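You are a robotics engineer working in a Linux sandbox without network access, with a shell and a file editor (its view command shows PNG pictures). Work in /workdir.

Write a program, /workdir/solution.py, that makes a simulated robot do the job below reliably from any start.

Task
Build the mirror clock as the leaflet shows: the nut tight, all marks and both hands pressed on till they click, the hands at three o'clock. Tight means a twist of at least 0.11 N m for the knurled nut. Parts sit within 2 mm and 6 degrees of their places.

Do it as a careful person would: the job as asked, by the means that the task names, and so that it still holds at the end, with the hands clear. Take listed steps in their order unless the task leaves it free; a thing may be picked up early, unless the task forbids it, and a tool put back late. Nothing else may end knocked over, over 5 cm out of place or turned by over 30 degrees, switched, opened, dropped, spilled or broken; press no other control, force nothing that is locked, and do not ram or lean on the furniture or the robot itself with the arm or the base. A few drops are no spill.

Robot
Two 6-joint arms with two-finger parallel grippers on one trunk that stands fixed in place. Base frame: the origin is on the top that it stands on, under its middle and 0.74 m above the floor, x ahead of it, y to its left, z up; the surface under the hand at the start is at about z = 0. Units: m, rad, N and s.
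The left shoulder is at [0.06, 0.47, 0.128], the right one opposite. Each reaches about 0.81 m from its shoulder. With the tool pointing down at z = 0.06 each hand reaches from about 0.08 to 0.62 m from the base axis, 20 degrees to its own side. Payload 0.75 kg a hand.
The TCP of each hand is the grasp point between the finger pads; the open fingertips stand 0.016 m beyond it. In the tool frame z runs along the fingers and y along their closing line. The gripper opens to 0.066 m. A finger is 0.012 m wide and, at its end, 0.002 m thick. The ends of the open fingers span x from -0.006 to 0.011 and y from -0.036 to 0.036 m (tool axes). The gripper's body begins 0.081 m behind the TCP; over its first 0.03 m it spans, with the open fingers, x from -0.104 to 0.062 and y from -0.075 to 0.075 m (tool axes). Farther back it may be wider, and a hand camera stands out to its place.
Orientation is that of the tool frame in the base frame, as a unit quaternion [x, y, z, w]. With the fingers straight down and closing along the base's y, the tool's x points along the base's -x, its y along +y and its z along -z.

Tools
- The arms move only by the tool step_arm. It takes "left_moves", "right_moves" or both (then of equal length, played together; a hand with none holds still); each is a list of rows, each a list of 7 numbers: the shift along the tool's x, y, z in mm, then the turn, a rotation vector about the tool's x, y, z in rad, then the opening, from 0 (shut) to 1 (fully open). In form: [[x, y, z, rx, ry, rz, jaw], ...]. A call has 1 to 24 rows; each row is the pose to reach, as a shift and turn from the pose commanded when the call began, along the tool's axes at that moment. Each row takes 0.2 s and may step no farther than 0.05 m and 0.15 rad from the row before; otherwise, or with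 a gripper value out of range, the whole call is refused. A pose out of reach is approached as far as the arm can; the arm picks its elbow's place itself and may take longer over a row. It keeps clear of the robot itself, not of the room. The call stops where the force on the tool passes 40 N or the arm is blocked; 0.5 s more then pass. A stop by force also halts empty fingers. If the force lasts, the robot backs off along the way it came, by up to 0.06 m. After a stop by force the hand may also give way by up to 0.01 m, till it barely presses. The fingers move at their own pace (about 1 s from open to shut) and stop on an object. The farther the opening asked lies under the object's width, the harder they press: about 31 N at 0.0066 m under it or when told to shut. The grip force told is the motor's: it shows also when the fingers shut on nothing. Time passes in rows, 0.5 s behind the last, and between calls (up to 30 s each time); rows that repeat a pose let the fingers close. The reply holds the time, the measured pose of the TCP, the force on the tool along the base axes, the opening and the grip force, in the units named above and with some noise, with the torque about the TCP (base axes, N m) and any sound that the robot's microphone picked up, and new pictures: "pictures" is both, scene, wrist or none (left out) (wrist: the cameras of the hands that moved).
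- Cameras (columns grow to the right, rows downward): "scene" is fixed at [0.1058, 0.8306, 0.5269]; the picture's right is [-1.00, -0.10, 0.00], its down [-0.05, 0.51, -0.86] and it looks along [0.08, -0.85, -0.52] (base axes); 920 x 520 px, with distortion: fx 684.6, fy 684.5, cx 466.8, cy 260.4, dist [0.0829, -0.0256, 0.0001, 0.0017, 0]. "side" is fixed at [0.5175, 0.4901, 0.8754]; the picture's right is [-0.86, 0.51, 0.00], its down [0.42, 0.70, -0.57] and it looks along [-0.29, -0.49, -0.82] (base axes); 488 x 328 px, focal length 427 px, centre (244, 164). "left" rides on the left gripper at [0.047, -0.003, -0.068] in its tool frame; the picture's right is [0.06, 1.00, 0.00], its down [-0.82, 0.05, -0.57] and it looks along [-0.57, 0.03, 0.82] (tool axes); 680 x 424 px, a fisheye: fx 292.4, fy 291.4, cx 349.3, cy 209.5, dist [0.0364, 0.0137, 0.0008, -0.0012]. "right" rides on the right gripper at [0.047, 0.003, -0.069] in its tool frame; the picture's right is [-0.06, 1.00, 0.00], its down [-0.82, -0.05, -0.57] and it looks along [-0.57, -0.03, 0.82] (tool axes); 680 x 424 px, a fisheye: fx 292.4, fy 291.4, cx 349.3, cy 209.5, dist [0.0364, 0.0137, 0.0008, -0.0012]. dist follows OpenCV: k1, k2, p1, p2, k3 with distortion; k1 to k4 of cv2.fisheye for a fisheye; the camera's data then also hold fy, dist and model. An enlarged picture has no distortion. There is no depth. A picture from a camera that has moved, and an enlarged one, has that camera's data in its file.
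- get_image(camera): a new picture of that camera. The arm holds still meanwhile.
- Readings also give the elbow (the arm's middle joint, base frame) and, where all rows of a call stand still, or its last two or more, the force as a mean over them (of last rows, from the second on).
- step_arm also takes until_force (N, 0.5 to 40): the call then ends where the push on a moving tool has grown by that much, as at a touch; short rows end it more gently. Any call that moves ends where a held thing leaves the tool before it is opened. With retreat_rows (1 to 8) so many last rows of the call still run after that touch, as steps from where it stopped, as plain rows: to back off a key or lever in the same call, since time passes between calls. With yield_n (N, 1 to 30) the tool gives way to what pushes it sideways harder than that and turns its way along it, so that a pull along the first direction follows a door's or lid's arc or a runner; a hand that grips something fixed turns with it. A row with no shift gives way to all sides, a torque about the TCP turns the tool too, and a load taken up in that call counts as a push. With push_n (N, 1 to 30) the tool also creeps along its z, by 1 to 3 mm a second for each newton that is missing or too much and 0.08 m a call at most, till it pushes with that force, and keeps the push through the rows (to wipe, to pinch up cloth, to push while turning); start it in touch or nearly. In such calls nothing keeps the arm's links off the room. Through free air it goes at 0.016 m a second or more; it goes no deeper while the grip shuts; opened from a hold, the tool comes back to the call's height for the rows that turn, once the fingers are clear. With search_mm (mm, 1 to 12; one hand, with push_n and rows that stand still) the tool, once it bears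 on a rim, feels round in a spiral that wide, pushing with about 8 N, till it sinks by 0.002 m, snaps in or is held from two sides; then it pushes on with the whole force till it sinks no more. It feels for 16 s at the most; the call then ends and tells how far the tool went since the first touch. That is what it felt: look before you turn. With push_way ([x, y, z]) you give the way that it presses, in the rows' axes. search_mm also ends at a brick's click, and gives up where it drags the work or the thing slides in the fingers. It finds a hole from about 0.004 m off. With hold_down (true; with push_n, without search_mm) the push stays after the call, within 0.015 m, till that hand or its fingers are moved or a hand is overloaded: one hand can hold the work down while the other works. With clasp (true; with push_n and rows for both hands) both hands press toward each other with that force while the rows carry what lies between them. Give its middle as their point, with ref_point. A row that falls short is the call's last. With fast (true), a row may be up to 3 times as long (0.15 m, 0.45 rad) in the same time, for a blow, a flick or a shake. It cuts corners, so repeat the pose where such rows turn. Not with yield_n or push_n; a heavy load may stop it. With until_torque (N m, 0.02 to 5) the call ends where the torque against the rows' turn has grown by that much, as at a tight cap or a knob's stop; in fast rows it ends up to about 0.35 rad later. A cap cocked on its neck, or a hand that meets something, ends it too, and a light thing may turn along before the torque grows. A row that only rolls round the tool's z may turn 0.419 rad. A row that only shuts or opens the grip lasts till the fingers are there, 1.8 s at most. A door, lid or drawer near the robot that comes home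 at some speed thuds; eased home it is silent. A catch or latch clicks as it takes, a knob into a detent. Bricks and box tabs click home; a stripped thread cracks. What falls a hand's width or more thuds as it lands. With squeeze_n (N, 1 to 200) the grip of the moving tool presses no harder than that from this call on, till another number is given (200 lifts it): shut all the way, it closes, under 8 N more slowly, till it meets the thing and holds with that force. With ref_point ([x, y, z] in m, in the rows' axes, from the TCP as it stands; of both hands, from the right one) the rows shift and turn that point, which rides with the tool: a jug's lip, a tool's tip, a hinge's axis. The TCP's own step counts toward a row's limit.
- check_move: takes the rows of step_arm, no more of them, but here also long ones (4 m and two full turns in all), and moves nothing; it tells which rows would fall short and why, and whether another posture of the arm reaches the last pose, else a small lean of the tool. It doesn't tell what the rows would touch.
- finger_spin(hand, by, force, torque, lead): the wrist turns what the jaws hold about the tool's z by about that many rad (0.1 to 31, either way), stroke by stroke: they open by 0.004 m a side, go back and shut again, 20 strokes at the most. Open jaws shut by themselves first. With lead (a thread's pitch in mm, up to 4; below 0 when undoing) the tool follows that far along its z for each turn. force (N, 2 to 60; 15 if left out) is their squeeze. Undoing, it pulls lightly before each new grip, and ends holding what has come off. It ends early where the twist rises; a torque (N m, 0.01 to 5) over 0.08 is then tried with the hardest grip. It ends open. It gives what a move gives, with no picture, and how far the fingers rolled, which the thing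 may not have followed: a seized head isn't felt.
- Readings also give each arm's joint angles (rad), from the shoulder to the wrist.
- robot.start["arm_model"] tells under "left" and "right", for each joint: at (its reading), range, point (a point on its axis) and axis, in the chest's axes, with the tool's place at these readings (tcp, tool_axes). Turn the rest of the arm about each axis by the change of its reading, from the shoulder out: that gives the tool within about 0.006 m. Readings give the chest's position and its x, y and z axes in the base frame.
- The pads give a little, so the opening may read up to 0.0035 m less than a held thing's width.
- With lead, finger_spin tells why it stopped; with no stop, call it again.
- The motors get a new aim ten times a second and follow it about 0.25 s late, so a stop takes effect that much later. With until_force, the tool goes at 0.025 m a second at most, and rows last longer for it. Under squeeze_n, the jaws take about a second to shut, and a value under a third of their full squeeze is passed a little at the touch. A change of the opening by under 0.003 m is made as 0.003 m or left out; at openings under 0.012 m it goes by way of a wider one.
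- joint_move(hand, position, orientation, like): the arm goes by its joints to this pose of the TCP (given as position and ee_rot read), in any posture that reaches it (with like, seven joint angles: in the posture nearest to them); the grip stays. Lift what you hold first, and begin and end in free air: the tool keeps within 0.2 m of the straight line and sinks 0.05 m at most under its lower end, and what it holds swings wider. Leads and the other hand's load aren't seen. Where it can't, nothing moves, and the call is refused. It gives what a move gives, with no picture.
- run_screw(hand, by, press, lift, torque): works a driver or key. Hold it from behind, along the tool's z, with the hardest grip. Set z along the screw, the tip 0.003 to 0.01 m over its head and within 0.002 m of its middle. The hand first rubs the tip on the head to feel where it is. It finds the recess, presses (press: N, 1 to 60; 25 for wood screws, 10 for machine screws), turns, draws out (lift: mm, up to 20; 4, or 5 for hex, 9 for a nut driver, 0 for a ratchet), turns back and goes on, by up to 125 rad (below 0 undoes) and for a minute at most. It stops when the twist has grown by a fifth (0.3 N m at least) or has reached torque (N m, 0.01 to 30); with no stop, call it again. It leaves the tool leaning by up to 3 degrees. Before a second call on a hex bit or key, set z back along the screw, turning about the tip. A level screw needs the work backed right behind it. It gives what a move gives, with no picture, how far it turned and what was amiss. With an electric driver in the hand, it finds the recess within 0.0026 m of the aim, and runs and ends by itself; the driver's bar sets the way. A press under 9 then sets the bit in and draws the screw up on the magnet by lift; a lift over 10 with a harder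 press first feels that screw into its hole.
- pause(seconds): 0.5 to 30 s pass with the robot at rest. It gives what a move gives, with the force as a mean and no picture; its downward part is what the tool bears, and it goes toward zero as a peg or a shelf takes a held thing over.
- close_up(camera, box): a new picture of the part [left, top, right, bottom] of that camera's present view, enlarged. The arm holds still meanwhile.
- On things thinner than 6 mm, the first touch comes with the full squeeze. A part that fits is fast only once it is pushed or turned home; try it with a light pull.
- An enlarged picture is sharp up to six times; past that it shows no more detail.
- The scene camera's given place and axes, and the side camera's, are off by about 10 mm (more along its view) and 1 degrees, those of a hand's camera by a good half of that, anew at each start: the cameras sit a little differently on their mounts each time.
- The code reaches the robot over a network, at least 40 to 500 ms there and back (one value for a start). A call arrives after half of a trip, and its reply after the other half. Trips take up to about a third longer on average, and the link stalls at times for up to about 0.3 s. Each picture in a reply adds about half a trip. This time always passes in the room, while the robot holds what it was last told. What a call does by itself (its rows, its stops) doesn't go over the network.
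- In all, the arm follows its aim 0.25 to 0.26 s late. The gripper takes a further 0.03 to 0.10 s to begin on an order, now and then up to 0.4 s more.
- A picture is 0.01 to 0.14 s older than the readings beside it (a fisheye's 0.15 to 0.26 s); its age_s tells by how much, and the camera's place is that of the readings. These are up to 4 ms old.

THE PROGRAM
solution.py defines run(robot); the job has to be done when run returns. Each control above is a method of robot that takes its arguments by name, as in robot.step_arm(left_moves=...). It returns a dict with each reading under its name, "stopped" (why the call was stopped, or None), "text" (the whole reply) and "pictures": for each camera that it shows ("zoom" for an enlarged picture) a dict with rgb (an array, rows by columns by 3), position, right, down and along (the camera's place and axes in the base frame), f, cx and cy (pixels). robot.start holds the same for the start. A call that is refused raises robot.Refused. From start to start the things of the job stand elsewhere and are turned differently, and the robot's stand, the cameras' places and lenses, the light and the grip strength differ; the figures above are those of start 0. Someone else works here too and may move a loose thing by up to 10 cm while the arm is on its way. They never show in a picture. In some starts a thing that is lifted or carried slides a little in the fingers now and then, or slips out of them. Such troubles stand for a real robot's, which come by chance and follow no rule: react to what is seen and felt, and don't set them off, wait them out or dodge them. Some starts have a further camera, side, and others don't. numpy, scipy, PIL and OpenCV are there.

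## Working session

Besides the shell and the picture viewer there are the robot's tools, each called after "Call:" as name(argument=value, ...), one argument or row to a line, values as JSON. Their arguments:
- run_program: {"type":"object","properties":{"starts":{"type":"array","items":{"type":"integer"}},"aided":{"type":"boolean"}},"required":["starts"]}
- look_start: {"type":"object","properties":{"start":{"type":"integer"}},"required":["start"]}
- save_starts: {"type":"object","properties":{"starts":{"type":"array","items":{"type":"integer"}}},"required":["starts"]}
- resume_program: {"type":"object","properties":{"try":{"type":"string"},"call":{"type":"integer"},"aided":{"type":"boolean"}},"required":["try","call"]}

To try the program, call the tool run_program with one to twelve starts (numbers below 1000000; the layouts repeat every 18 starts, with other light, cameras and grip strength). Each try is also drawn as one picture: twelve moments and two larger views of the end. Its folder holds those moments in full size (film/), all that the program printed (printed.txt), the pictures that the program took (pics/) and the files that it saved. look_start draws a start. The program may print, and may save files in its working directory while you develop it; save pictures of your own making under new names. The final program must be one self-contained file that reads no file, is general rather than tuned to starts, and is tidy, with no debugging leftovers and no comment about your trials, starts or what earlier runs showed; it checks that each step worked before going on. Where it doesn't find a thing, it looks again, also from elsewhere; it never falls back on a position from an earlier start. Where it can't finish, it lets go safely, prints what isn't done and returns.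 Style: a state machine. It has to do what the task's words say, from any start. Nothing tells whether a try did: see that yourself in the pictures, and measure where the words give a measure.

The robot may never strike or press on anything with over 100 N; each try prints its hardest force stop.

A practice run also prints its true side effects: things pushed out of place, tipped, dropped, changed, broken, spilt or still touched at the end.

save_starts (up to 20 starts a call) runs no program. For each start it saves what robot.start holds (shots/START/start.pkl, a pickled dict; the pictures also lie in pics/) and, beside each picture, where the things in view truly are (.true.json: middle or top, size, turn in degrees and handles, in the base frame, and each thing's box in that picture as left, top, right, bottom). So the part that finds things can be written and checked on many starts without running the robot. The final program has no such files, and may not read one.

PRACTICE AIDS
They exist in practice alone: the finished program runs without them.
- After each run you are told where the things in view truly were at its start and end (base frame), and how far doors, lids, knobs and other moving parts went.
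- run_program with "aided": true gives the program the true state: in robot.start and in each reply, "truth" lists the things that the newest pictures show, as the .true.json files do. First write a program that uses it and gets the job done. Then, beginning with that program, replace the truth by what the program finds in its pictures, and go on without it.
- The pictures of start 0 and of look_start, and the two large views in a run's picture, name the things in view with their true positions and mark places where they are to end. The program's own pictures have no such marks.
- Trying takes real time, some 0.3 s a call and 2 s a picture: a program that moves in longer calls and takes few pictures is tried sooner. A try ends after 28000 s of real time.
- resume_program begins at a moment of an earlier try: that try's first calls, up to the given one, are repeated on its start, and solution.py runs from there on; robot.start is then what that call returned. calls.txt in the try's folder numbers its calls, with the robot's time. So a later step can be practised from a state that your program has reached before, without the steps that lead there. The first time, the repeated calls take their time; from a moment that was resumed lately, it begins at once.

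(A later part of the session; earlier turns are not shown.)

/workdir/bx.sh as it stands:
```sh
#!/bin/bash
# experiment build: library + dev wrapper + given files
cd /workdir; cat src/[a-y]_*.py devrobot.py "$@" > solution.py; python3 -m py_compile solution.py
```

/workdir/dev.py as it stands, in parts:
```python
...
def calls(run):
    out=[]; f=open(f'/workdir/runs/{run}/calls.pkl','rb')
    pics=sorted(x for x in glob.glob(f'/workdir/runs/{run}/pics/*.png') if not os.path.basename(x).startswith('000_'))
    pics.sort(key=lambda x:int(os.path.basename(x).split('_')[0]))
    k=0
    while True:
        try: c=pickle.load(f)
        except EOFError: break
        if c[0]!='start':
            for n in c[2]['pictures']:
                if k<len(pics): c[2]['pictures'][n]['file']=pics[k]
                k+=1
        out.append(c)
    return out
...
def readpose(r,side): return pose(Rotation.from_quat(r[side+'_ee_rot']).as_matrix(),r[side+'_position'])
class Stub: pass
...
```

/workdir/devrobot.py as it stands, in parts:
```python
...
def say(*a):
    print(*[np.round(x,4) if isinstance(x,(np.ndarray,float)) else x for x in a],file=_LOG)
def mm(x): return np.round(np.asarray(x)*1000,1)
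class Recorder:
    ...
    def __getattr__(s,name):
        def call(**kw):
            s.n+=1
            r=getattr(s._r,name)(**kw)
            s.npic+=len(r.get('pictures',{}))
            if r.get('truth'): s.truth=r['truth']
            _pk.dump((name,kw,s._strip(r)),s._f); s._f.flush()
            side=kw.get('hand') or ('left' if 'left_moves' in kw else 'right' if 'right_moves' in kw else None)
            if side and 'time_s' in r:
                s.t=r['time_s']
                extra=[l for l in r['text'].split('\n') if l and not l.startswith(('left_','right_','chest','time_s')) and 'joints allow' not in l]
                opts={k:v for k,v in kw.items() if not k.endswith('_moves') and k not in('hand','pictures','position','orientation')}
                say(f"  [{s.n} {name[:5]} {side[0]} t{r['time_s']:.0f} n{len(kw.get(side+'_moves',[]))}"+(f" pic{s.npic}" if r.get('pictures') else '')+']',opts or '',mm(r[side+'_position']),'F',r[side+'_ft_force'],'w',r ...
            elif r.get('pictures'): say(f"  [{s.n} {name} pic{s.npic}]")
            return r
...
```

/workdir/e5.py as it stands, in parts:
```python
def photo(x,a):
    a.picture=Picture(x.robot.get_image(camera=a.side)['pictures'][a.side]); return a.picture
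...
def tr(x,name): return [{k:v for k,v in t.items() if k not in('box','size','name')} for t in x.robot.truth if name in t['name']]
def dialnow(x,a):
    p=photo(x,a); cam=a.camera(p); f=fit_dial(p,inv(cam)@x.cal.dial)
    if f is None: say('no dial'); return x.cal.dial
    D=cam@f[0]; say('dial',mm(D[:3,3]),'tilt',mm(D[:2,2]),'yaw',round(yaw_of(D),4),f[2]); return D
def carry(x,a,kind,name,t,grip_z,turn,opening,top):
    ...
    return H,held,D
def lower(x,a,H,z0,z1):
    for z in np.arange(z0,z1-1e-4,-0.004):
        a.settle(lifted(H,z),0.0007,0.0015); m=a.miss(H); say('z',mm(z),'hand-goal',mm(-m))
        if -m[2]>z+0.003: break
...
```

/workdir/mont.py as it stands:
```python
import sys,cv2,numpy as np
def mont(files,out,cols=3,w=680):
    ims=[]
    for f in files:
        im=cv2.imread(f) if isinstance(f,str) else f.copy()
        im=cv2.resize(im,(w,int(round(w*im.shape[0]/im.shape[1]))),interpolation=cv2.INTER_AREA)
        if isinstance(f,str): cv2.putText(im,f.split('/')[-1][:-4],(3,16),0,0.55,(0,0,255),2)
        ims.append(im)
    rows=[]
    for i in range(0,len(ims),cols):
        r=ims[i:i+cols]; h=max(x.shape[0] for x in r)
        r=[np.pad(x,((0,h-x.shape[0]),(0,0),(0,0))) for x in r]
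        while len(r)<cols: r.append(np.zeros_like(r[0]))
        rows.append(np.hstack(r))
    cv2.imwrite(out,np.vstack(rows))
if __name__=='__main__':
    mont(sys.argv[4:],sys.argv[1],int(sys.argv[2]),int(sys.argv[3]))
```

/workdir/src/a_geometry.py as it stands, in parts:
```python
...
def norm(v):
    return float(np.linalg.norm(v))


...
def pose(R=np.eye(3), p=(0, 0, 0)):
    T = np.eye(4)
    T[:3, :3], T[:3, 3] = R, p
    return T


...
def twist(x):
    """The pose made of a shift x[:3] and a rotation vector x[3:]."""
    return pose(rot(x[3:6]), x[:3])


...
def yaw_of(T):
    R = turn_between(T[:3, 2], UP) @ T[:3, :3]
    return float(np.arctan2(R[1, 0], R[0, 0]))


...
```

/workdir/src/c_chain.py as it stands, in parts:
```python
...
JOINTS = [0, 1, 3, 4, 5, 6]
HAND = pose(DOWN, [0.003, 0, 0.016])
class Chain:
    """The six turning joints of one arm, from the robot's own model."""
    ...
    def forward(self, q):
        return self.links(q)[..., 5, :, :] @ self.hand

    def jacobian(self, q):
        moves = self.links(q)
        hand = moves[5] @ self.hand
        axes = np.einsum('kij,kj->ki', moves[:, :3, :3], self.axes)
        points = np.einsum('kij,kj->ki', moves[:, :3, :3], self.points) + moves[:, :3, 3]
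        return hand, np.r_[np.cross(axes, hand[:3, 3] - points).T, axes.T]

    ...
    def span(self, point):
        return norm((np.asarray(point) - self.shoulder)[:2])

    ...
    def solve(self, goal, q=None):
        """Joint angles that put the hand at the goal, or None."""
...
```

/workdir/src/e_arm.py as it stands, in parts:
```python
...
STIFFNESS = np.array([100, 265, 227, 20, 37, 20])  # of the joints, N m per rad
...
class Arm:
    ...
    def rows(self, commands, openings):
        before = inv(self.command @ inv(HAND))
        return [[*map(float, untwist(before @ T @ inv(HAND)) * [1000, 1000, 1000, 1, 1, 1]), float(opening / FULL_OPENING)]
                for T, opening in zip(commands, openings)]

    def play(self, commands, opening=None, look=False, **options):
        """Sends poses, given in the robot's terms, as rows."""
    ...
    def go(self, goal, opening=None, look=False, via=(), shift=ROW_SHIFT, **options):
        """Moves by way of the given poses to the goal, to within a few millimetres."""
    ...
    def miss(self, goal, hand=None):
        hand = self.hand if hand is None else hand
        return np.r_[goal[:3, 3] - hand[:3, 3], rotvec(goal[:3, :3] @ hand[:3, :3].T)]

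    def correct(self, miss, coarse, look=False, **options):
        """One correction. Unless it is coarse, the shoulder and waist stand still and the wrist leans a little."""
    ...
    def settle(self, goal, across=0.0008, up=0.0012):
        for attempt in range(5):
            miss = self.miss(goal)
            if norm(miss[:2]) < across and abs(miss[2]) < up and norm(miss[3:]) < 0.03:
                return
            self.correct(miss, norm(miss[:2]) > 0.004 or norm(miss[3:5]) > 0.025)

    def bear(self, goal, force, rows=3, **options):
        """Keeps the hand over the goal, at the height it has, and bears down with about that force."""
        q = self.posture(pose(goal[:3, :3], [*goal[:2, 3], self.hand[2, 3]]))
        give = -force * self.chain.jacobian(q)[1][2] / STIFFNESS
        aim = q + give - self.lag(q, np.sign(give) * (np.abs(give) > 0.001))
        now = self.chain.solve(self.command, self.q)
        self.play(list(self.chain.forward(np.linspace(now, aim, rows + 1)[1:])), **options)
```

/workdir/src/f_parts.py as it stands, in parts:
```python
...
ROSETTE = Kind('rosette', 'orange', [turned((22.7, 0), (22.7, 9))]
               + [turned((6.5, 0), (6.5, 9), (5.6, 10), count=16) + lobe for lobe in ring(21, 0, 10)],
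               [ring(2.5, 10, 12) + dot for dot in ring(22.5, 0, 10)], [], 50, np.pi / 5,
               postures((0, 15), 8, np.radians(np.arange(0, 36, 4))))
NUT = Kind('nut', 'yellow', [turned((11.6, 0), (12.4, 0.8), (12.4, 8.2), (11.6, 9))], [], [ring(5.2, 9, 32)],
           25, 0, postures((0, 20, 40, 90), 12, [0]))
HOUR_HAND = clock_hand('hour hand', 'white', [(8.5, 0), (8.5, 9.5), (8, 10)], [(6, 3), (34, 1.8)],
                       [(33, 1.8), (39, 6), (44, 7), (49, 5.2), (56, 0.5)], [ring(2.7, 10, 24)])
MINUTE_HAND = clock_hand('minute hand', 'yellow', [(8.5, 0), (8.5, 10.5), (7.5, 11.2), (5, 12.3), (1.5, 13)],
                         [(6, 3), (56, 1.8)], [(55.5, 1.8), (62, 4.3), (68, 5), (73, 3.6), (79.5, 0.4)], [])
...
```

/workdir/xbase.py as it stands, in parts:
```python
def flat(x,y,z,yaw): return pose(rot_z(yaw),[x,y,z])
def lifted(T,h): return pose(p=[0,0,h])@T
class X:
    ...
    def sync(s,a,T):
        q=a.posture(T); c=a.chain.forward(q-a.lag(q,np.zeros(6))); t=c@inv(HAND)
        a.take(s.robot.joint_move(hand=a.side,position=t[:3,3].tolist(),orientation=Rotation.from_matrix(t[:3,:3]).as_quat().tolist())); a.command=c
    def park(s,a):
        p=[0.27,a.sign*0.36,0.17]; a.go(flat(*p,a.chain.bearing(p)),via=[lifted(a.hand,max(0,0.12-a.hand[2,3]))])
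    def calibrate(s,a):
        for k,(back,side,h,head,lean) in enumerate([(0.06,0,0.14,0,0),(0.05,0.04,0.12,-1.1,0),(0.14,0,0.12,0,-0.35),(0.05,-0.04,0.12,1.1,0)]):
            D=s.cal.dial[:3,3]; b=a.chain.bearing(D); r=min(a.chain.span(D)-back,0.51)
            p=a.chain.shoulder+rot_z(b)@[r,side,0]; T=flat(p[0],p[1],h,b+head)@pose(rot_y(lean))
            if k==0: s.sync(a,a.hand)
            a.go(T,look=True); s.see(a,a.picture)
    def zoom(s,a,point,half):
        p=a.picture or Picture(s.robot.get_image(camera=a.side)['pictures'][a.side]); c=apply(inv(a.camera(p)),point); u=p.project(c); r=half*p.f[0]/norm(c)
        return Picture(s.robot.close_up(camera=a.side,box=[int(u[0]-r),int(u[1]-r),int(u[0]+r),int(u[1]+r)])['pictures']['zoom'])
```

```bash
cd /workdir && cat >> dev.py <<'E'
def joints(run):
    """per step_arm call and side: (i, side, t, commanded q rows, measured q, force, kw)"""
    C=calls(run); r=Stub(); r.start=C[0][2]; ch={s:Chain(r.start,s) for s in('left','right')}
    cmd={s:readpose(r.start,s) for s in ch}; qc={s:np.array(r.start[s+'_joint angles'])[JOINTS] for s in ch}; out=[]
    for i,(n,kw,rep) in enumerate(C[1:],1):
        if 'left_position' not in rep: continue
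        for s in ch:
            q=np.array(rep[s+'_joint angles'])[JOINTS]; rows=[]
            if n=='step_arm' and s+'_moves' in kw:
                base=cmd[s]
                for row in kw[s+'_moves']:
                    cmd[s]=base@twist(np.array(row[:6])*[.001,.001,.001,1,1,1]); x=ch[s].solve(cmd[s]@HAND,qc[s])
                    if x is not None: qc[s]=x
                    rows.append(qc[s])
                if rep['stopped']: cmd[s]=readpose(rep,s); qc[s]=q
            elif n=='joint_move' and kw['hand']==s:
                cmd[s]=pose(Rotation.from_quat(kw['orientation']).as_matrix(),kw['position']); qc[s]=ch[s].solve(cmd[s]@HAND,q); rows=[qc[s]]
            elif kw.get('hand')==s: cmd[s]=readpose(rep,s); qc[s]=q; continue
            else: continue
            out.append(dict(i=i,side=s,t=rep['time_s'],rows=np.array(rows),qc=qc[s],q=q,qf=ch[s].solve(readpose(rep,s)@HAND,q),F=np.array(rep[s+'_ft_force']),M=np.array(rep[s+'_torque']),stopped=rep['stopped'],p=np.array(rep[s+'_position']),w=rep[s+'_width'],chain=ch[s]))
    return out
E
python3 -c "
from dev import *
J=joints('010_start15'); b=None
for j in J:
    if 22<=j['i']<=66 and j['side']=='left':
        if b: print(j['i'],'dcmd',((j['qc']-b['qc'])*1000).round(1),'dq',((j['qf']-b['qf'])*1000).round(1),'lag',((j['qf']-j['qc'])*1000).round(1))
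        b=j
" | sed 's/  */ /g'
```

```text
24 dcmd [ -4.1 80.7 11.4 -0.1 -81.2 10.5] dq [ 0.4 82.4 -8.5 -1.9 -75.6 3.4] lag [ -9.9 7. 1.8 0.9 2. -12.3]
25 dcmd [ 9.9 9.3 8.9 -1.2 -12. 12.6] dq [11. 11.8 7.3 -1.1 -9.8 14.5] lag [ -8.8 9.5 0.2 1. 4.2 -10.4]
26 dcmd [ -7.8 -9.7 -18.4 -2.7 10.2 0. ] dq [-0. -1.7 0.8 -3.2 4.4 5. ] lag [-1. 17.5 19.4 0.5 -1.6 -5.4]
27 dcmd [ -0. -0. -4. 3.6 -4.6 -13.7] dq [ 1.2 1.5 -6.6 4.5 -0.9 -5.3] lag [ 0.2 18.9 16.8 1.4 2.1 3. ]
28 dcmd [-0. -0. 7.9 -6.3 5.6 10.5] dq [-1.5 -1.1 0.9 -2.9 -0.9 0.5] lag [-1.3 17.8 9.8 4.8 -4.4 -7. ]
29 dcmd [ -5.8 21.3 20.8 5.3 -28.9 -10.4] dq [ 0.7 10.6 14.4 -0.5 -24.9 3.6] lag [ 5.2 7.1 3.4 -1. -0.3 7. ]
30 dcmd [0. 0. 0. 0. 0. 0.] dq [-0. 1.7 -0.3 0.9 0.5 -3. ] lag [ 5.2 8.7 3. -0.1 0.1 4. ]
31 dcmd [ 453.6 118.6 -479.8 -0.4 346.2 -81.7] dq [ 451.4 116.8 -482.2 3.1 347.1 -81.9] lag [3. 6.9 0.6 3.4 1. 3.8]
32 dcmd [ 4.2 -12.9 25.2 -9.4 -22. -0. ] dq [ 0.8 0.6 23.6 -8.5 -18.7 -0.1] lag [-0.4 20.4 -1. 4.2 4.3 3.7]
35 dcmd [ 0. 0. 14.6 -2.7 -14.8 12.7] dq [ -0.1 0.7 11. -2.9 -12.2 0.8] lag [-0.5 21. -4.6 4. 6.9 -8.2]
36 dcmd [ 0. -0. 15.8 4.6 -17.4 3. ] dq [ -0.4 1. 11.3 -0.1 -12.2 5.7] lag [-0.9 22.1 -9.1 -0.6 12.1 -5.5]
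37 dcmd [ 0. -0. 16.1 1.6 -19.6 -12.6] dq [ 0.5 -1.3 33.1 -0.8 -36.2 -0.6] lag [-0.4 20.8 7.8 -3. -4.5 6.6]
38 dcmd [ -0. 0. -24.1 1.3 14.3 -3. ] dq [ 0.2 1.1 -17.7 5.3 20.4 -7.2] lag [-0.2 21.9 14.3 1. 1.6 2.4]
39 dcmd [-0. 0. 8.1 -6.4 -7.5 13.9] dq [-0.7 -1.4 -0. -2.8 -6.2 5.5] lag [-0.9 20.5 6.1 4.5 2.8 -6. ]
40 dcmd [ 0. -0. 10.4 -0. -1.9 -11. ] dq [ 0.8 0.1 9. -3.5 -6.9 1.8] lag [-0. 20.6 4.7 1. -2.1 6.8]
41 dcmd [ -0. -0. -17.9 3.9 6.5 -2.3] dq [ -0.2 0.3 -10.4 -1. 15.6 -3.4] lag [-0.2 20.9 12.2 -3.9 6.9 5.8]
42 dcmd [ 0. 0. 30. 2.5 -25.1 12.5] dq [ -0.7 0.8 14.4 7.8 -25.2 1.5] lag [-0.9 21.7 -3.4 1.4 6.9 -5.2]
43 dcmd [ -0. 0. -8.6 -5.1 8.2 -12.7] dq [ 0.2 -2.5 8.3 -1.1 -0.5 -7.8] lag [-0.7 19.3 13.5 5.4 -1.8 -0.3]
44 dcmd [-0. -0. 3. -2.9 -7.7 13.6] dq [ 0.6 0.6 -1.4 -5.7 -7.4 7.4] lag [-0.1 19.9 9.1 2.6 -1.4 -6.5]
45 dcmd [ 0. -0. -0. 5.3 3.6 0. ] dq [-0.5 1. -1.5 1.2 2.2 -0.8] lag [-0.6 20.9 7.6 -1.5 -2.8 -7.2]
46 dcmd [ 0. 0. 2. 1.7 3.1 -0. ] dq [-0.2 -1.1 3.7 2.2 8. 2.1] lag [-0.8 19.8 9.3 -1.1 2.1 -5.2]
47 dcmd [ -0. -0. 19.4 -0. -21.6 -7.8] dq [ 0.2 -0.6 13.3 -0.1 -20. 0.9] lag [-0.6 19.3 3.2 -1.2 3.7 3.5]
48 dcmd [-0. -2. -5.8 -6.6 -6. -2.2] dq [-0. 1.4 2.3 -2.8 -4.5 -4.8] lag [-0.6 22.7 11.4 2.6 5.2 0.9]
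49 dcmd [-0. 0. -9.5 3.5 6.4 12.8] dq [-0.1 -0.7 0.7 -0.7 -4.3 7.4] lag [-0.7 22. 21.6 -1.7 -5.4 -4.5]
50 dcmd [ 0. -0. -6.9 3.3 7.5 -12.6] dq [ 0.5 -0.8 -5.9 5.8 7.8 -2.6] lag [-0.1 21.1 22.6 0.8 -5.1 5.4]
51 dcmd [-0. 0. 13.2 -7.1 -7.7 -1.8] dq [ 0.1 -0.5 -0.1 -4.5 -6.1 -1.6] lag [ 0. 20.6 9.3 3.4 -3.4 5.6]
52 dcmd [ -8.7 33.2 -30.3 13.4 25.4 -6.9] dq [ -2.2 17.8 -14.4 6.3 23.7 -8.4] lag [ 6.5 5.2 25.1 -3.7 -5.1 4.2]
53 dcmd [ 6.4 -14.8 14.1 -8.5 -11.6 14.3] dq [-1.2 2. -3.5 -2.3 -1.9 0.9] lag [-1.1 22. 7.6 2.5 4.5 -9.2]
54 dcmd [ 0. 3. -4. 8.3 -0. 2.3] dq [ 0.4 1. -1.7 4. -4.1 2.5] lag [-0.7 19.9 9.9 -1.8 0.4 -8.9]
55 dcmd [ 0. -0. 0. -0. 7.7 0. ] dq [ 0.5 -0.6 1. 0.5 11.4 2.9] lag [-0.2 19.3 10.8 -1.3 4.1 -6. ]
56 dcmd [ -0. -0. -0. -6.2 -6.4 -11.4] dq [-1. 0.9 -1.5 -2.2 -2.8 -3.3] lag [-1.2 20.2 9.3 2.7 7.6 2.2]
57 dcmd [ 0. 0. 21.2 6.4 -16.9 11.4] dq [ -0.1 -0.2 8.8 2.8 -15.3 0.9] lag [-1.3 20. -3. -0.9 9.3 -8.4]
58 dcmd [ -2. -2. 17. -0. -19.7 0. ] dq [ -0.8 -1.9 19.4 2.7 -24.1 2.6] lag [-0. 20.1 -0.6 1.7 4.9 -5.8]
59 dcmd [ -0. -0. 14.6 -2.8 -17.1 -14. ] dq [ 0.1 0.8 6. -4. -9. -0.3] lag [ 0.1 20.9 -9.2 0.5 13. 8. ]
60 dcmd [ 0. -0. 7.1 6. -6.7 -4. ] dq [ -0.4 1.2 14.2 4.6 -16.1 -8.2] lag [-0.3 22.1 -2.2 -0.9 3.7 3.8]
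61 dcmd [ 0. 0. -29.5 -3.6 14.4 13.2] dq [ -0. -1.5 -11. -2.9 12. 7.5] lag [-0.4 20.6 16.4 -0.2 1.3 -2. ]
62 dcmd [ -0. -0. 21.8 2.7 -7. -10.2] dq [-0.3 1.3 7.9 5.8 -8.1 -8.7] lag [-0.7 21.9 2.4 2.9 0.2 -0.4]
63 dcmd [ -0. 0. -19.3 -2.5 7.5 9.3] dq [-0.3 -0.3 -2.9 -5.3 6.6 8.1] lag [-1. 21.6 18.9 0.1 -0.8 -1.7]
64 dcmd [ 0. -0. 30.9 3.2 -21.9 -8. ] dq [ 0.6 0.9 11.1 4. -17. -4.4] lag [-0.4 22.5 -1. 0.9 4.1 2. ]
65 dcmd [ -0. -0. 13. -2.2 -18.3 5.3] dq [ -0.5 -1.4 11.6 -2.3 -13.6 -2.3] lag [-0.9 21.1 -2.3 0.7 8.8 -5.6]
66 dcmd [ 1.4 37. -28.5 -1.9 37.6 0.2] dq [ 0.1 15.3 -18.8 -0.7 20.6 -0.1] lag [-2.3 -0.6 7.4 1.9 -8.2 -5.9]
```

```bash
cd /workdir && python3 -c "
from dev import *
J=joints('010_start15'); b=None
for j in J:
    if 30<=j['i']<=66 and j['side']=='left':
        hand,Jc=j['chain'].jacobian(j['q']); r=j['p']-hand[:3,3]
        tau=Jc.T@np.r_[j['F'],j['M']+np.cross(r,j['F'])]
        lag=(j['qf']-j['qc'])
        print(j['i'],'t %.1f'%j['t'],'lag',(lag*1000).round(1),'tau/K',(tau/STIFFNESS*1000).round(1),'diff',((lag-tau/STIFFNESS)*1000).round(1), 'q-qf',((j['q']-j['qf'])*1000).round(0))
" | sed 's/  */ /g'
```

```text
30 t 66.2 lag [ 5.2 8.7 3. -0.1 0.1 4. ] tau/K [ 4.5 -4.8 -0.9 14.3 6.6 4.8] diff [ 0.7 13.5 4. -14.4 -6.4 -0.8] q-qf [-0. -1. 1. -1. -1. -1.]
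31 t 69.0 lag [3. 6.9 0.6 3.4 1. 3.8] tau/K [-0.6 -7.6 -7. 3.1 -9.8 5.5] diff [ 3.5 14.6 7.6 0.3 10.8 -1.7] q-qf [ 0. 1. -2. -2. 2. 1.]
32 t 70.2 lag [-0.4 20.4 -1. 4.2 4.3 3.7] tau/K [ -4.2 -3.2 -9.5 -2.3 -39. 5. ] diff [ 3.8 23.5 8.5 6.6 43.3 -1.3] q-qf [-1. 1. -1. -0. 2. -1.]
35 t 72.6 lag [-0.5 21. -4.6 4. 6.9 -8.2] tau/K [ 1.2 -6.6 -10.2 2.5 -30.2 -3.1] diff [-1.7 27.7 5.6 1.5 37.1 -5.1] q-qf [-0. -0. 0. -0. 0. 1.]
36 t 73.8 lag [-0.9 22.1 -9.1 -0.6 12.1 -5.5] tau/K [ -0.8 -6.6 -10.9 -5.6 -34.2 -7.7] diff [-0.1 28.7 1.8 4.9 46.3 2.3] q-qf [ 0. -1. 1. -0. -1. -0.]
37 t 75.0 lag [-0.4 20.8 7.8 -3. -4.5 6.6] tau/K [ 2.2 -3.7 -13.2 2.7 -56.4 5.8] diff [-2.6 24.5 21.1 -5.7 51.9 0.8] q-qf [-0. 0. -0. 1. -0. 0.]
38 t 76.3 lag [-0.2 21.9 14.3 1. 1.6 2.4] tau/K [ 0.2 9.5 15.2 4.9 47.1 7.5] diff [ -0.4 12.4 -0.9 -3.9 -45.5 -5.1] q-qf [-1. -1. 1. 0. -2. 1.]
39 t 77.5 lag [-0.9 20.5 6.1 4.5 2.8 -6. ] tau/K [ 1.7 -0.7 -3.5 2.6 -15. -4.6] diff [-2.6 21.2 9.6 2. 17.8 -1.4] q-qf [-0. 0. -1. -1. -0. 0.]
40 t 78.7 lag [-0. 20.6 4.7 1. -2.1 6.8] tau/K [ -0.1 -5.2 -13.2 3. -51.2 4. ] diff [ 0.1 25.8 17.9 -1.9 49.1 2.9] q-qf [-1. 0. -1. 2. -0. -2.]
41 t 80.0 lag [-0.2 20.9 12.2 -3.9 6.9 5.8] tau/K [-1.8 7.1 13.9 -3.6 48.3 2. ] diff [ 1.6 13.8 -1.7 -0.3 -41.4 3.8] q-qf [-1. 0. 1. 1. -0. -1.]
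42 t 81.3 lag [-0.9 21.7 -3.4 1.4 6.9 -5.2] tau/K [ 1.2 -5.8 -11.4 -7.6 -38.1 -6. ] diff [-2.1 27.6 8. 9. 45. 0.8] q-qf [ 0. -1. 2. 0. -1. -2.]
43 t 82.5 lag [-0.7 19.3 13.5 5.4 -1.8 -0.3] tau/K [ 3.3 2.5 2.7 13. 3.6 6.3] diff [-4. 16.8 10.8 -7.7 -5.3 -6.6] q-qf [-0. 2. -3. -1. 3. 1.]
44 t 83.7 lag [-0.1 19.9 9.1 2.6 -1.4 -6.5] tau/K [ 0.8 -4.4 -14. -1.8 -57.8 -4.7] diff [-0.9 24.3 23.2 4.3 56.4 -1.8] q-qf [-1. 1. -2. 2. 1. -2.]
45 t 85.0 lag [-0.6 20.9 7.6 -1.5 -2.8 -7.2] tau/K [ -5.5 -3.8 -12.3 -12.4 -53.2 -4.8] diff [ 4.9 24.7 19.9 10.8 50.4 -2.4] q-qf [-0. 0. 2. 1. -1. -1.]
46 t 86.2 lag [-0.8 19.8 9.3 -1.1 2.1 -5.2] tau/K [ 0.1 3.9 6.3 -6.5 18.4 -7.9] diff [ -0.9 16. 3. 5.5 -16.3 2.7] q-qf [-0. 1. 0. -0. -0. 1.]
47 t 87.4 lag [-0.6 19.3 3.2 -1.2 3.7 3.5] tau/K [ 1.9 -5.6 -12.7 -4.2 -46.4 -1.3] diff [-2.5 24.9 15.9 3. 50.2 4.8] q-qf [-0. -0. -1. -0. 1. 2.]
48 t 88.7 lag [-0.6 22.7 11.4 2.6 5.2 0.9] tau/K [ 3.8 3. 3.6 13.7 10.1 3.4] diff [ -4.4 19.7 7.8 -11.2 -4.9 -2.4] q-qf [-0. -2. 2. -1. -2. 3.]
49 t 89.9 lag [-0.7 22. 21.6 -1.7 -5.4 -4.5] tau/K [-0.2 7.4 5.9 -2.2 4.1 -7.3] diff [-0.5 14.5 15.7 0.5 -9.5 2.8] q-qf [-0. -1. 1. 0. -1. 1.]
50 t 91.2 lag [-0.1 21.1 22.6 0.8 -5.1 5.4] tau/K [ 0.8 9.1 12.8 5.9 35.7 5.4] diff [ -0.9 12.1 9.7 -5.1 -40.7 0. ] q-qf [-1. -0. -0. -1. 2. 0.]
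51 t 92.4 lag [ 0. 20.6 9.3 3.4 -3.4 5.6] tau/K [ -3.1 -0.7 -9.2 -0.7 -44.1 8.9] diff [ 3.1 21.3 18.5 4.1 40.7 -3.2] q-qf [-1. 0. -1. 1. 1. -2.]
52 t 93.9 lag [ 6.5 5.2 25.1 -3.7 -5.1 4.2] tau/K [-1.1 7.4 20.3 0.9 81.8 4.8] diff [ 7.6 -2.2 4.9 -4.6 -86.9 -0.6] q-qf [-1. 1. -1. -0. 0. -1.]
53 t 95.1 lag [-1.1 22. 7.6 2.5 4.5 -9.2] tau/K [ -4.1 -2.9 -6.4 -10.2 -22.5 -5.7] diff [ 3. 24.9 14. 12.7 27. -3.4] q-qf [ 1. 2. -1. -0. 2. 2.]
54 t 96.3 lag [-0.7 19.9 9.9 -1.8 0.4 -8.9] tau/K [ 0.6 1.4 -1.7 -4.9 -11.5 -5.9] diff [-1.3 18.5 11.6 3.1 11.9 -3.1] q-qf [ 0. 1. 1. -0. -1. 2.]
55 t 97.6 lag [-0.2 19.3 10.8 -1.3 4.1 -6. ] tau/K [ 1.2 5.4 11.4 -2.8 40.4 -5.9] diff [ -1.4 13.9 -0.5 1.5 -36.3 -0.1] q-qf [-0. 1. -0. 0. -0. -0.]
56 t 98.9 lag [-1.2 20.2 9.3 2.7 7.6 2.2] tau/K [-0.4 2.7 4.1 7.4 14.1 7.4] diff [-0.8 17.5 5.2 -4.7 -6.5 -5.2] q-qf [ 1. 0. 1. -0. -1. 2.]
57 t 100.2 lag [-1.3 20. -3. -0.9 9.3 -8.4] tau/K [ -3.8 -6.6 -12. -14.5 -38.5 -4.1] diff [ 2.6 26.6 9. 13.6 47.8 -4.3] q-qf [-1. -1. 1. -0. -0. 1.]
58 t 101.5 lag [-0. 20.1 -0.6 1.7 4.9 -5.8] tau/K [ 3.8 -5.6 -12.2 -0.7 -43.3 -7.1] diff [-3.9 25.8 11.6 2.5 48.2 1.3] q-qf [-1. 0. -2. -1. 2. -0.]
59 t 102.7 lag [ 0.1 20.9 -9.2 0.5 13. 8. ] tau/K [ 2.8 -5.3 -8. 9.1 -21.4 7.3] diff [-2.7 26.2 -1.3 -8.6 34.4 0.7] q-qf [-1. -0. -1. 1. -0. -1.]
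60 t 103.9 lag [-0.3 22.1 -2.2 -0.9 3.7 3.8] tau/K [ 3.8 -4.4 -12.6 6.7 -49. 6.3] diff [-4.1 26.6 10.4 -7.6 52.6 -2.5] q-qf [-0. -2. 2. 1. -1. 0.]
61 t 105.2 lag [-0.4 20.6 16.4 -0.2 1.3 -2. ] tau/K [-7. 7.4 14.8 -8.9 51.5 -5.3] diff [ 6.6 13.2 1.5 8.7 -50.2 3.3] q-qf [-0. -0. -1. -1. 1. -0.]
62 t 106.4 lag [-0.7 21.9 2.4 2.9 0.2 -0.4] tau/K [ -6.1 -3.7 -12. -14. -48.1 3.7] diff [ 5.4 25.7 14.4 16.9 48.3 -4.2] q-qf [ 0. -1. 2. -0. 0. 1.]
63 t 107.6 lag [-1. 21.6 18.9 0.1 -0.8 -1.7] tau/K [-2.8 7.2 12.2 -1.8 37.9 -6.2] diff [ 1.8 14.4 6.6 1.9 -38.7 4.5] q-qf [ 0. -1. 1. -1. 1. 0.]
64 t 108.8 lag [-0.4 22.5 -1. 0.9 4.1 2. ] tau/K [ -0.2 -6. -13.5 -1.5 -48.6 4.7] diff [-0.3 28.6 12.6 2.4 52.6 -2.8] q-qf [-0. -2. 2. 1. -1. -1.]
65 t 110.1 lag [-0.9 21.1 -2.3 0.7 8.8 -5.6] tau/K [ -2.8 -6. -11.6 -5.7 -38.3 -3.6] diff [ 1.9 27.1 9.3 6.4 47.1 -2. ] q-qf [ 0. -1. 1. -1. 0. 1.]
66 t 111.5 lag [-2.3 -0.6 7.4 1.9 -8.2 -5.9] tau/K [-4.2 -5.5 5.8 -7.4 44.3 0.1] diff [ 2. 4.9 1.6 9.3 -52.5 -6. ] q-qf [ 0. -2. 2. -0. -1. 1.]
```

```bash
cd /workdir && cat > t17.py <<'E'
from dev import *
# Cartesian change: command vs. reading, for the fine calls; and readings of an idle arm after its last move
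C=calls('010_start15'); 
for i in list(range(34,40))+list(range(57,66)):
    n,kw,r=C[i]
    if n=='step_arm': print(i,np.round(kw['left_moves'],3)[:,:6].tolist(),r['left_position'],r['time_s'])
print(C[36][2]['text'])
E
python3 t17.py
```

```text
35 [[0.32, 0.139, 2.172, -0.001, -0.0, -0.006], [0.656, 0.277, 4.342, -0.003, -0.0, -0.012]] [0.2581, -0.017, 0.0962] 72.6
36 [[0.222, -0.583, 2.33, 0.002, -0.001, -0.002], [0.462, -1.166, 4.655, 0.005, -0.002, -0.003]] [0.2582, -0.0166, 0.0923] 73.8
37 [[0.092, -0.276, 2.368, 0.001, -0.002, 0.007], [0.203, -0.552, 4.731, 0.002, -0.004, 0.013]] [0.2577, -0.0158, 0.0832] 75.0
38 [[-1.692, 0.116, -3.549, 0.0, -0.005, 0.001], [-3.342, 0.23, -7.111, 0.001, -0.01, 0.002]] [0.2568, -0.0165, 0.0878] 76.3
39 [[0.317, 0.559, 1.194, -0.003, 0.0, -0.006], [0.639, 1.116, 2.385, -0.006, 0.001, -0.012]] [0.2581, -0.0174, 0.0886] 77.5
57 [[1.09, -0.825, 3.098, 0.003, 0.002, -0.006], [2.214, -1.649, 6.186, 0.007, 0.004, -0.012]] [0.2581, -0.0171, 0.0724] 100.2
58 [[0.277, 0.433, 1.967, -0.0, -0.002, -0.001], [0.571, 0.864, 3.929, -0.0, -0.005, -0.001]] [0.2579, -0.017, 0.0677] 101.5
59 [[0.302, 0.168, 2.108, -0.001, -0.001, 0.008], [0.62, 0.334, 4.211, -0.003, -0.002, 0.015]] [0.2586, -0.0169, 0.0656] 102.7
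60 [[0.305, -0.641, 1.028, 0.003, 0.0, 0.001], [0.613, -1.281, 2.053, 0.006, 0.0, 0.003]] [0.2577, -0.0165, 0.0608] 103.9
61 [[-2.66, 0.649, -4.266, -0.002, -0.007, -0.007], [-5.257, 1.297, -8.561, -0.004, -0.015, -0.013]] [0.2585, -0.0169, 0.0648] 105.2
62 [[2.327, -0.481, 3.143, 0.002, 0.007, 0.005], [4.689, -0.963, 6.265, 0.003, 0.015, 0.01]] [0.2574, -0.0167, 0.0618] 106.4
63 [[-1.918, 0.438, -2.794, -0.002, -0.006, -0.005], [-3.809, 0.876, -5.603, -0.003, -0.012, -0.009]] [0.2583, -0.0158, 0.0628] 107.6
64 [[2.117, -0.58, 4.462, 0.002, 0.004, 0.004], [4.303, -1.16, 8.9, 0.004, 0.009, 0.008]] [0.2574, -0.0165, 0.0591] 108.8
65 [[0.026, 0.13, 1.862, -0.001, -0.003, -0.002], [0.064, 0.259, 3.719, -0.002, -0.005, -0.004]] [0.2579, -0.0159, 0.0565] 110.1
time_s: 73.8
left_position: [0.2582, -0.0166, 0.0923]
left_ee_rot: [0.581, 0.814, 0.012, 0.022]
left_ft_force: [3.0, -6.2, 3.1]
left_torque: [0.1, 0.1, -0.15]
left_width: 0.0507
left_gripper_force: 33.2
left_joint angles: [1.201, 0.625, 0.0, 1.094, -0.045, 1.398, -0.033]
left_elbow: [0.1407, 0.2612, 0.336]
right_position: [0.2728, -0.3598, 0.1853]
right_ee_rot: [-0.258, 0.966, -0.009, -0.006]
right_ft_force: [2.7, 2.8, 0.0]
right_torque: [-0.06, 0.02, -0.08]
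right_width: 0.066
right_gripper_force: 0.0
right_joint angles: [0.489, -0.374, 0.0, 2.093, -0.014, 1.438, -0.031]
right_elbow: [0.0119, -0.495, 0.429]
left joints allow a turn about the tool's z of: [2.967, -2.967]
chest position: [-0.0, -0.0, 0.128]
chest axes: [[1.0, 0.0, 0.0], [0.0, 1.0, 0.0], [0.0, 0.0, 1.0]]
```

```bash
cd /workdir && cat > t18.py <<'E'
from dev import *
rows=[]
for run in sorted(os.listdir('runs')):
    if run<'007' or not os.path.exists(f'runs/{run}/calls.pkl'): continue
    last={}
    for j in joints(run):
        b=last.get(j['side']); last[j['side']]=j
        if b is None or j['stopped'] or b['stopped'] or j['p'][2]<0.075: continue
        path=np.r_[[b['qc']],j['rows']]; d=np.diff(path,axis=0); d=d[np.abs(d).max(1)>1e-5]
        if not len(d): continue
        rows.append(np.r_[j['chain'].span(j['p']),len(j['rows']),j['qc']-b['qc'],j['qf']-b['qf'],j['qf']-j['qc'],d[-1],j['t']-b['t']])
R=np.array(rows); np.save('my/fr.npy',R); print(len(R))
im=np.full((800,1500,3),255,np.uint8)
def scat(ox,oy,x,y,c,sx,sy,label):
    cv2.rectangle(im,(ox,oy),(ox+499,oy+399),(0,0,0),1); cv2.line(im,(ox+250,oy),(ox+250,oy+400),(200,200,200)); cv2.line(im,(ox,oy+200),(ox+500,oy+200),(200,200,200)); cv2.putText(im,label+f' +-{sx},{sy}',(ox+5,oy+15),0,0.5,(0,0,0))
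    for a,b,k in zip(x,y,c): cv2.circle(im,(int(ox+250+np.clip(a/sx,-1,1)*245),int(oy+200-np.clip(b/sy,-1,1)*195)),2,(int(255*(1-k)),0,int(255*k)),-1)
c=np.clip((R[:,0]-0.25)/0.3,0,1); dq=R[:,8:14]*1000; lag=R[:,14:20]*1000; last=R[:,20:26]*1000
for k,(ox,oy) in zip((0,1,2,4),((0,0),(500,0),(1000,0),(0,400))): scat(ox,oy,np.arcsinh(last[:,k]/4),lag[:,k],c,5,30,f'lag{k} vs asinh last row')
m=(dq[:,4]<-6)&(dq[:,2]>6)&(last[:,4]<0)&(last[:,2]>0); scat(500,400,lag[m,2],lag[m,4],c[m],30,20,'wrist vs elbow, down')
m=(dq[:,4]>6)&(dq[:,2]<-6)&(last[:,4]>0)&(last[:,2]<0); scat(1000,400,lag[m,2],lag[m,4],c[m],30,20,'wrist vs elbow, up')
cv2.imwrite('my/m.png',im)
E
python3 t18.py
```

```text
347
```

View /workdir/my/m.png

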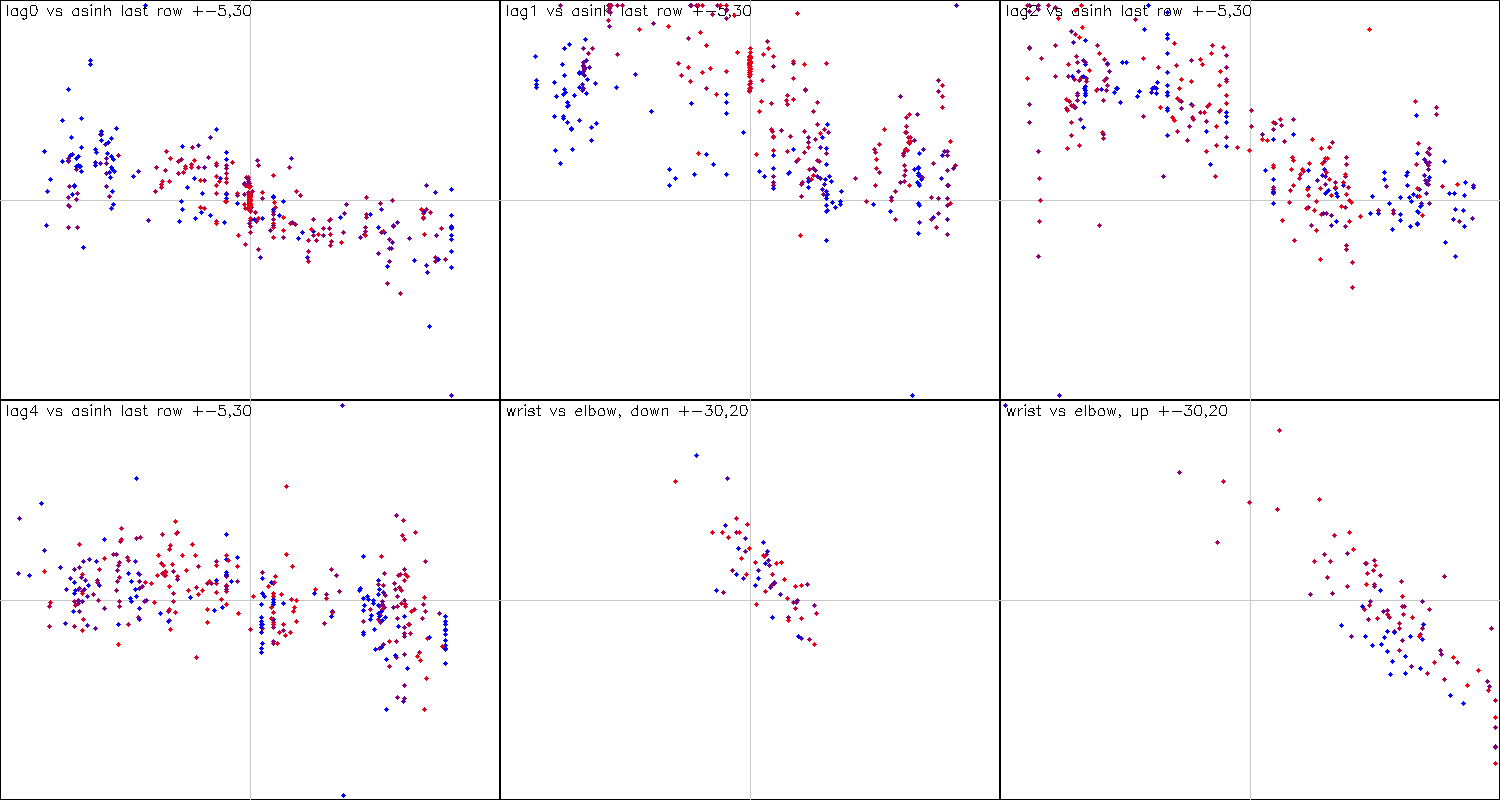

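```bash
cd /workdir
python3 - <<'E'
s=open('/workdir/xbase.py').read()
s=s.replace("""r=half*p.f[0]/norm(c)
""","""r=min(half*p.f[0]/norm(c),210); u=np.clip(u,r+1,[679-r,423-r])
""")
open('/workdir/xbase.py','w').write(s)
s=open('/workdir/e5.py').read()
s=s[:s.index('def lower')]+'''
def wiggle(a,r=0.0015):
    q=a.chain.solve(a.command,a.q); P=[]
    for k in range(10):
        d=np.zeros(6); s=(r/0.2+0.003)*min(1,(k+1)/2)*(k<9); d[3]=s*np.cos(k*0.9); d[4]=s*np.sin(k*0.9); P.append(a.chain.forward(q+d))
    a.play(P)
def lower(x,a,H,z0,z1):
    a.settle(lifted(H,z0),0.0009,0.002); say('start hand-goal',mm(-a.miss(H)))
    a.go(lifted(H,z1),shift=0.005); say('end hand-goal',mm(-a.miss(H)))
def push(x,a,H,forces):
    for f in forces:
        a.bear(H,f); say('f',f,'hand-goal',mm(-a.miss(H)))
        if 'snap' in a.text or 'click' in a.text: return True
def shot(x,a,D):
    photo(x,a); x.zoom(a,D[:3,3]+[0,0,0.02],0.035)
def roll(a,to,**kw):
    q=a.chain.solve(a.command,a.q); n=int(abs(to-q[5])/0.4)+1
    a.play([a.chain.forward(np.r_[q[:5],v]) for v in np.linspace(q[5],to,n+1)[1:]],**kw)
def tors(x): return x.robot.last['right_torque']
@guarded
def run(robot):
    T0=robot.start['truth']; x=X(robot)
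    x.park(x.L); x.calibrate(x.R); x.park(x.R); x.calibrate(x.L)
    by={t['name']:t for t in T0}
    a=x.L; H,held,D=carry(x,a,ROSETTE,'rosette',by['centre rosette'],0.003,0,0.066,0.038)
    lower(x,a,H,0.042,0.002); push(x,a,H,(3,)); a.bear(H,0); a.play([a.command],opening=0.062); a.go(lifted(H,0.05),look=True); say(tr(x,'rosette')); x.park(a)
    a=x.R; H,held,D=carry(x,a,NUT,'nut',by['knurled nut'],0.004,0,0.045,0.038)
    lower(x,a,H,0.042,0.015); push(x,a,H,(3,)); sg=a.chain.axes[5,2]
    limit=0.14
    for k in range(9):
        roll(a,-sg*2.7,until_torque=limit); say('stroke',k,'q5',a.q[5],'hand-goal',mm(-a.miss(H)),tors(x)); stop=a.stopped
        if stop: a.command=a.read
        z=a.hand[2,3]-D[2,3]
        a.play([a.command],opening=0.035,look=True); say(tr(x,'nut')[0],tr(x,'rosette'))
        if stop:
            a.go(lifted(a.hand,0.05)); x.sync(a,a.hand); D=dialnow(x,a); shot(x,a,D); limit+=0.06
            if limit>0.33: break
        roll(a,sg*2.7)
        H2=flat(*D[:2,3],D[2,3]+max(z,0.0145),yaw_of(a.hand))@pose(p=[-0.003,0,0])
        if stop: a.go(lifted(H2,0.003),shift=0.01)
        a.settle(H2,0.0012,0.0015); a.play([a.command],opening=0); a.bear(H2,4); say('regrip',mm(-a.miss(H2)),tors(x))
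    a.play([a.command],opening=0.04); a.go(lifted(a.hand,0.04)); x.park(a)
    for a,kind,name,z1 in ((x.L,HOUR_HAND,'hour hand',0.032),(x.R,MINUTE_HAND,'minute hand',0.036)):
        H,held,D=carry(x,a,kind,name,by[name],0.003,0,0.04,0.038)
        lower(x,a,H,0.041,z1); push(x,a,H,(3,)); shot(x,a,D)
        for k in range(2): wiggle(a); say('wiggle',mm(-a.miss(H))); push(x,a,H,(4,))
        ok=push(x,a,H,(7,10,13)); a.bear(H,0); a.play([a.command],opening=0.032); h=-a.miss(H)[2]
        a.go(lifted(H,h+0.015),look=True); shot(x,a,D); say(tr(x,name))
        if not ok:
            a.play([a.command],opening=0.007); a.settle(lifted(H,h+0.013)); a.correct(a.miss(lifted(H,h+0.009)),False); push(x,a,H,(3,8,13,18,22,26,30))
            a.go(lifted(H,h+0.02)); a.play([a.command],opening=0.05,look=True); shot(x,a,D); say(tr(x,name))
        a.go(lifted(H,0.08)); x.park(a)
'''
open('/workdir/e5.py','w').write(s)
s=open('/workdir/devrobot.py').read()
s=s.replace("            s.npic+=","            s.last=r; s.npic+=")
open('/workdir/devrobot.py','w').write(s)
E
./bx.sh xbase.py e5.py
```

```text
(no output)
```

Call:
run_program(
  starts=[12,15],
  aided=true,
)

```text
start 12: the program ran to its end; ended at 360 s after 245 calls; force stops 1, the hardest at 40 N; side effects: none; picture: runs/011_start12/film.png
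truly, at the start (base frame, m): centre rosette middle [0.289, 0.242, 0.013], turned -156.0 degrees; yellow round mark middle [0.197, -0.231, 0.016], turned -20.0 degrees; green round mark middle [0.204, -0.302, 0.016], turned 37.0 degrees; red diamond mark middle [0.22, -0.182, 0.016], turned -39.0 degrees; green round mark middle [0.135, -0.162, 0.016], turned -161.0 degrees; yellow round mark middle [0.127, -0.332, 0.016], turned -167.0 degrees; red diamond mark middle [0.078, -0.273, 0.016], turned -139.0 degrees; yellow round mark middle [0.172, 0.162, 0.016], turned 29.0 degrees; green round mark middle [0.17, 0.22, 0.016], turned 46.0 degrees; red diamond mark middle [0.17, 0.28, 0.016], turned 63.0 degrees; green round mark middle [0.15, 0.329, 0.016], turned 48.0 degrees; yellow round mark middle [0.091, 0.235, 0.016], turned -153.0 degrees; red diamond mark middle [0.104, 0.169, 0.016], turned -18.0 degrees; knurled nut middle [0.245, -0.347, 0.013], turned -174.0 degrees; hour hand middle [0.292, 0.159, 0.013], turned 175.0 degrees; minute hand middle [0.294, -0.207, 0.015], turned 41.0 degrees
truly, at the end (base frame, m): centre rosette middle [0.203, -0.003, 0.041], turned 48.0 degrees; yellow round mark middle [0.197, -0.231, 0.016], turned -20.0 degrees; green round mark middle [0.204, -0.302, 0.016], turned 37.0 degrees; red diamond mark middle [0.22, -0.182, 0.016], turned -39.0 degrees; green round mark middle [0.135, -0.162, 0.016], turned -161.0 degrees; yellow round mark middle [0.127, -0.332, 0.016], turned -167.0 degrees; red diamond mark middle [0.078, -0.273, 0.016], turned -139.0 degrees; yellow round mark middle [0.172, 0.162, 0.016], turned 29.0 degrees; green round mark middle [0.17, 0.22, 0.016], turned 46.0 degrees; red diamond mark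 middle [0.17, 0.28, 0.016], turned 63.0 degrees; green round mark middle [0.15, 0.329, 0.016], turned 48.0 degrees; yellow round mark middle [0.091, 0.235, 0.016], turned -153.0 degrees; red diamond mark middle [0.104, 0.169, 0.016], turned -18.0 degrees; knurled nut middle [0.204, -0.002, 0.05], turned 170.0 degrees; hour hand middle [0.204, -0.026, 0.062], turned -90.0 degrees; minute hand middle [0.24, 0.014, 0.047], turned -10.0 degrees

start 15: the program ran to its end; ended at 390 s after 231 calls; force stops 1, the hardest at 41 N; side effects: none; picture: runs/011_start15/film.png
truly, at the start (base frame, m): centre rosette middle [0.405, 0.161, 0.013], turned -23.0 degrees; yellow round mark middle [0.21, -0.271, 0.016], turned -169.0 degrees; green round mark middle [0.217, -0.317, 0.016], turned -165.0 degrees; red diamond mark middle [0.27, -0.182, 0.016], turned -39.0 degrees; green round mark middle [0.134, -0.19, 0.016], turned -116.0 degrees; yellow round mark middle [0.168, -0.3, 0.016], turned -5.0 degrees; red diamond mark middle [0.165, -0.24, 0.016], turned 12.0 degrees; yellow round mark middle [0.222, 0.162, 0.016], turned 29.0 degrees; green round mark middle [0.198, 0.208, 0.016], turned 4.0 degrees; red diamond mark middle [0.22, 0.28, 0.016], turned 63.0 degrees; green round mark middle [0.17, 0.317, 0.016], turned -91.0 degrees; yellow round mark middle [0.009, 0.163, 0.008], turned -157.0 degrees; red diamond mark middle [0.165, 0.16, 0.016], turned 114.0 degrees; knurled nut middle [0.275, -0.264, 0.013], turned -49.0 degrees; hour hand middle [0.308, 0.191, 0.013], turned 70.0 degrees; minute hand middle [0.346, -0.235, 0.015], turned -170.0 degrees
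truly, at the end (base frame, m): centre rosette middle [0.252, -0.012, 0.041], turned -55.0 degrees; yellow round mark middle [0.21, -0.271, 0.016], turned -169.0 degrees; green round mark middle [0.217, -0.317, 0.016], turned -165.0 degrees; red diamond mark middle [0.27, -0.182, 0.016], turned -39.0 degrees; green round mark middle [0.134, -0.19, 0.016], turned -116.0 degrees; yellow round mark middle [0.168, -0.3, 0.016], turned -5.0 degrees; red diamond mark middle [0.165, -0.24, 0.016], turned 12.0 degrees; yellow round mark middle [0.222, 0.162, 0.016], turned 29.0 degrees; green round mark middle [0.198, 0.208, 0.016], turned 4.0 degrees; red diamond mark middle [0.22, 0.28, 0.016], turned 63.0 degrees; green round mark middle [0.17, 0.317, 0.016], turned -91.0 degrees; yellow round mark middle [0.009, 0.163, 0.008], turned -157.0 degrees; red diamond mark middle [0.165, 0.16, 0.016], turned 114.0 degrees; knurled nut middle [0.251, -0.013, 0.055], turned -96.0 degrees; hour hand middle [0.26, -0.035, 0.064], turned -68.0 degrees; minute hand middle [0.268, -0.028, 0.059], turned 95.0 degrees
```

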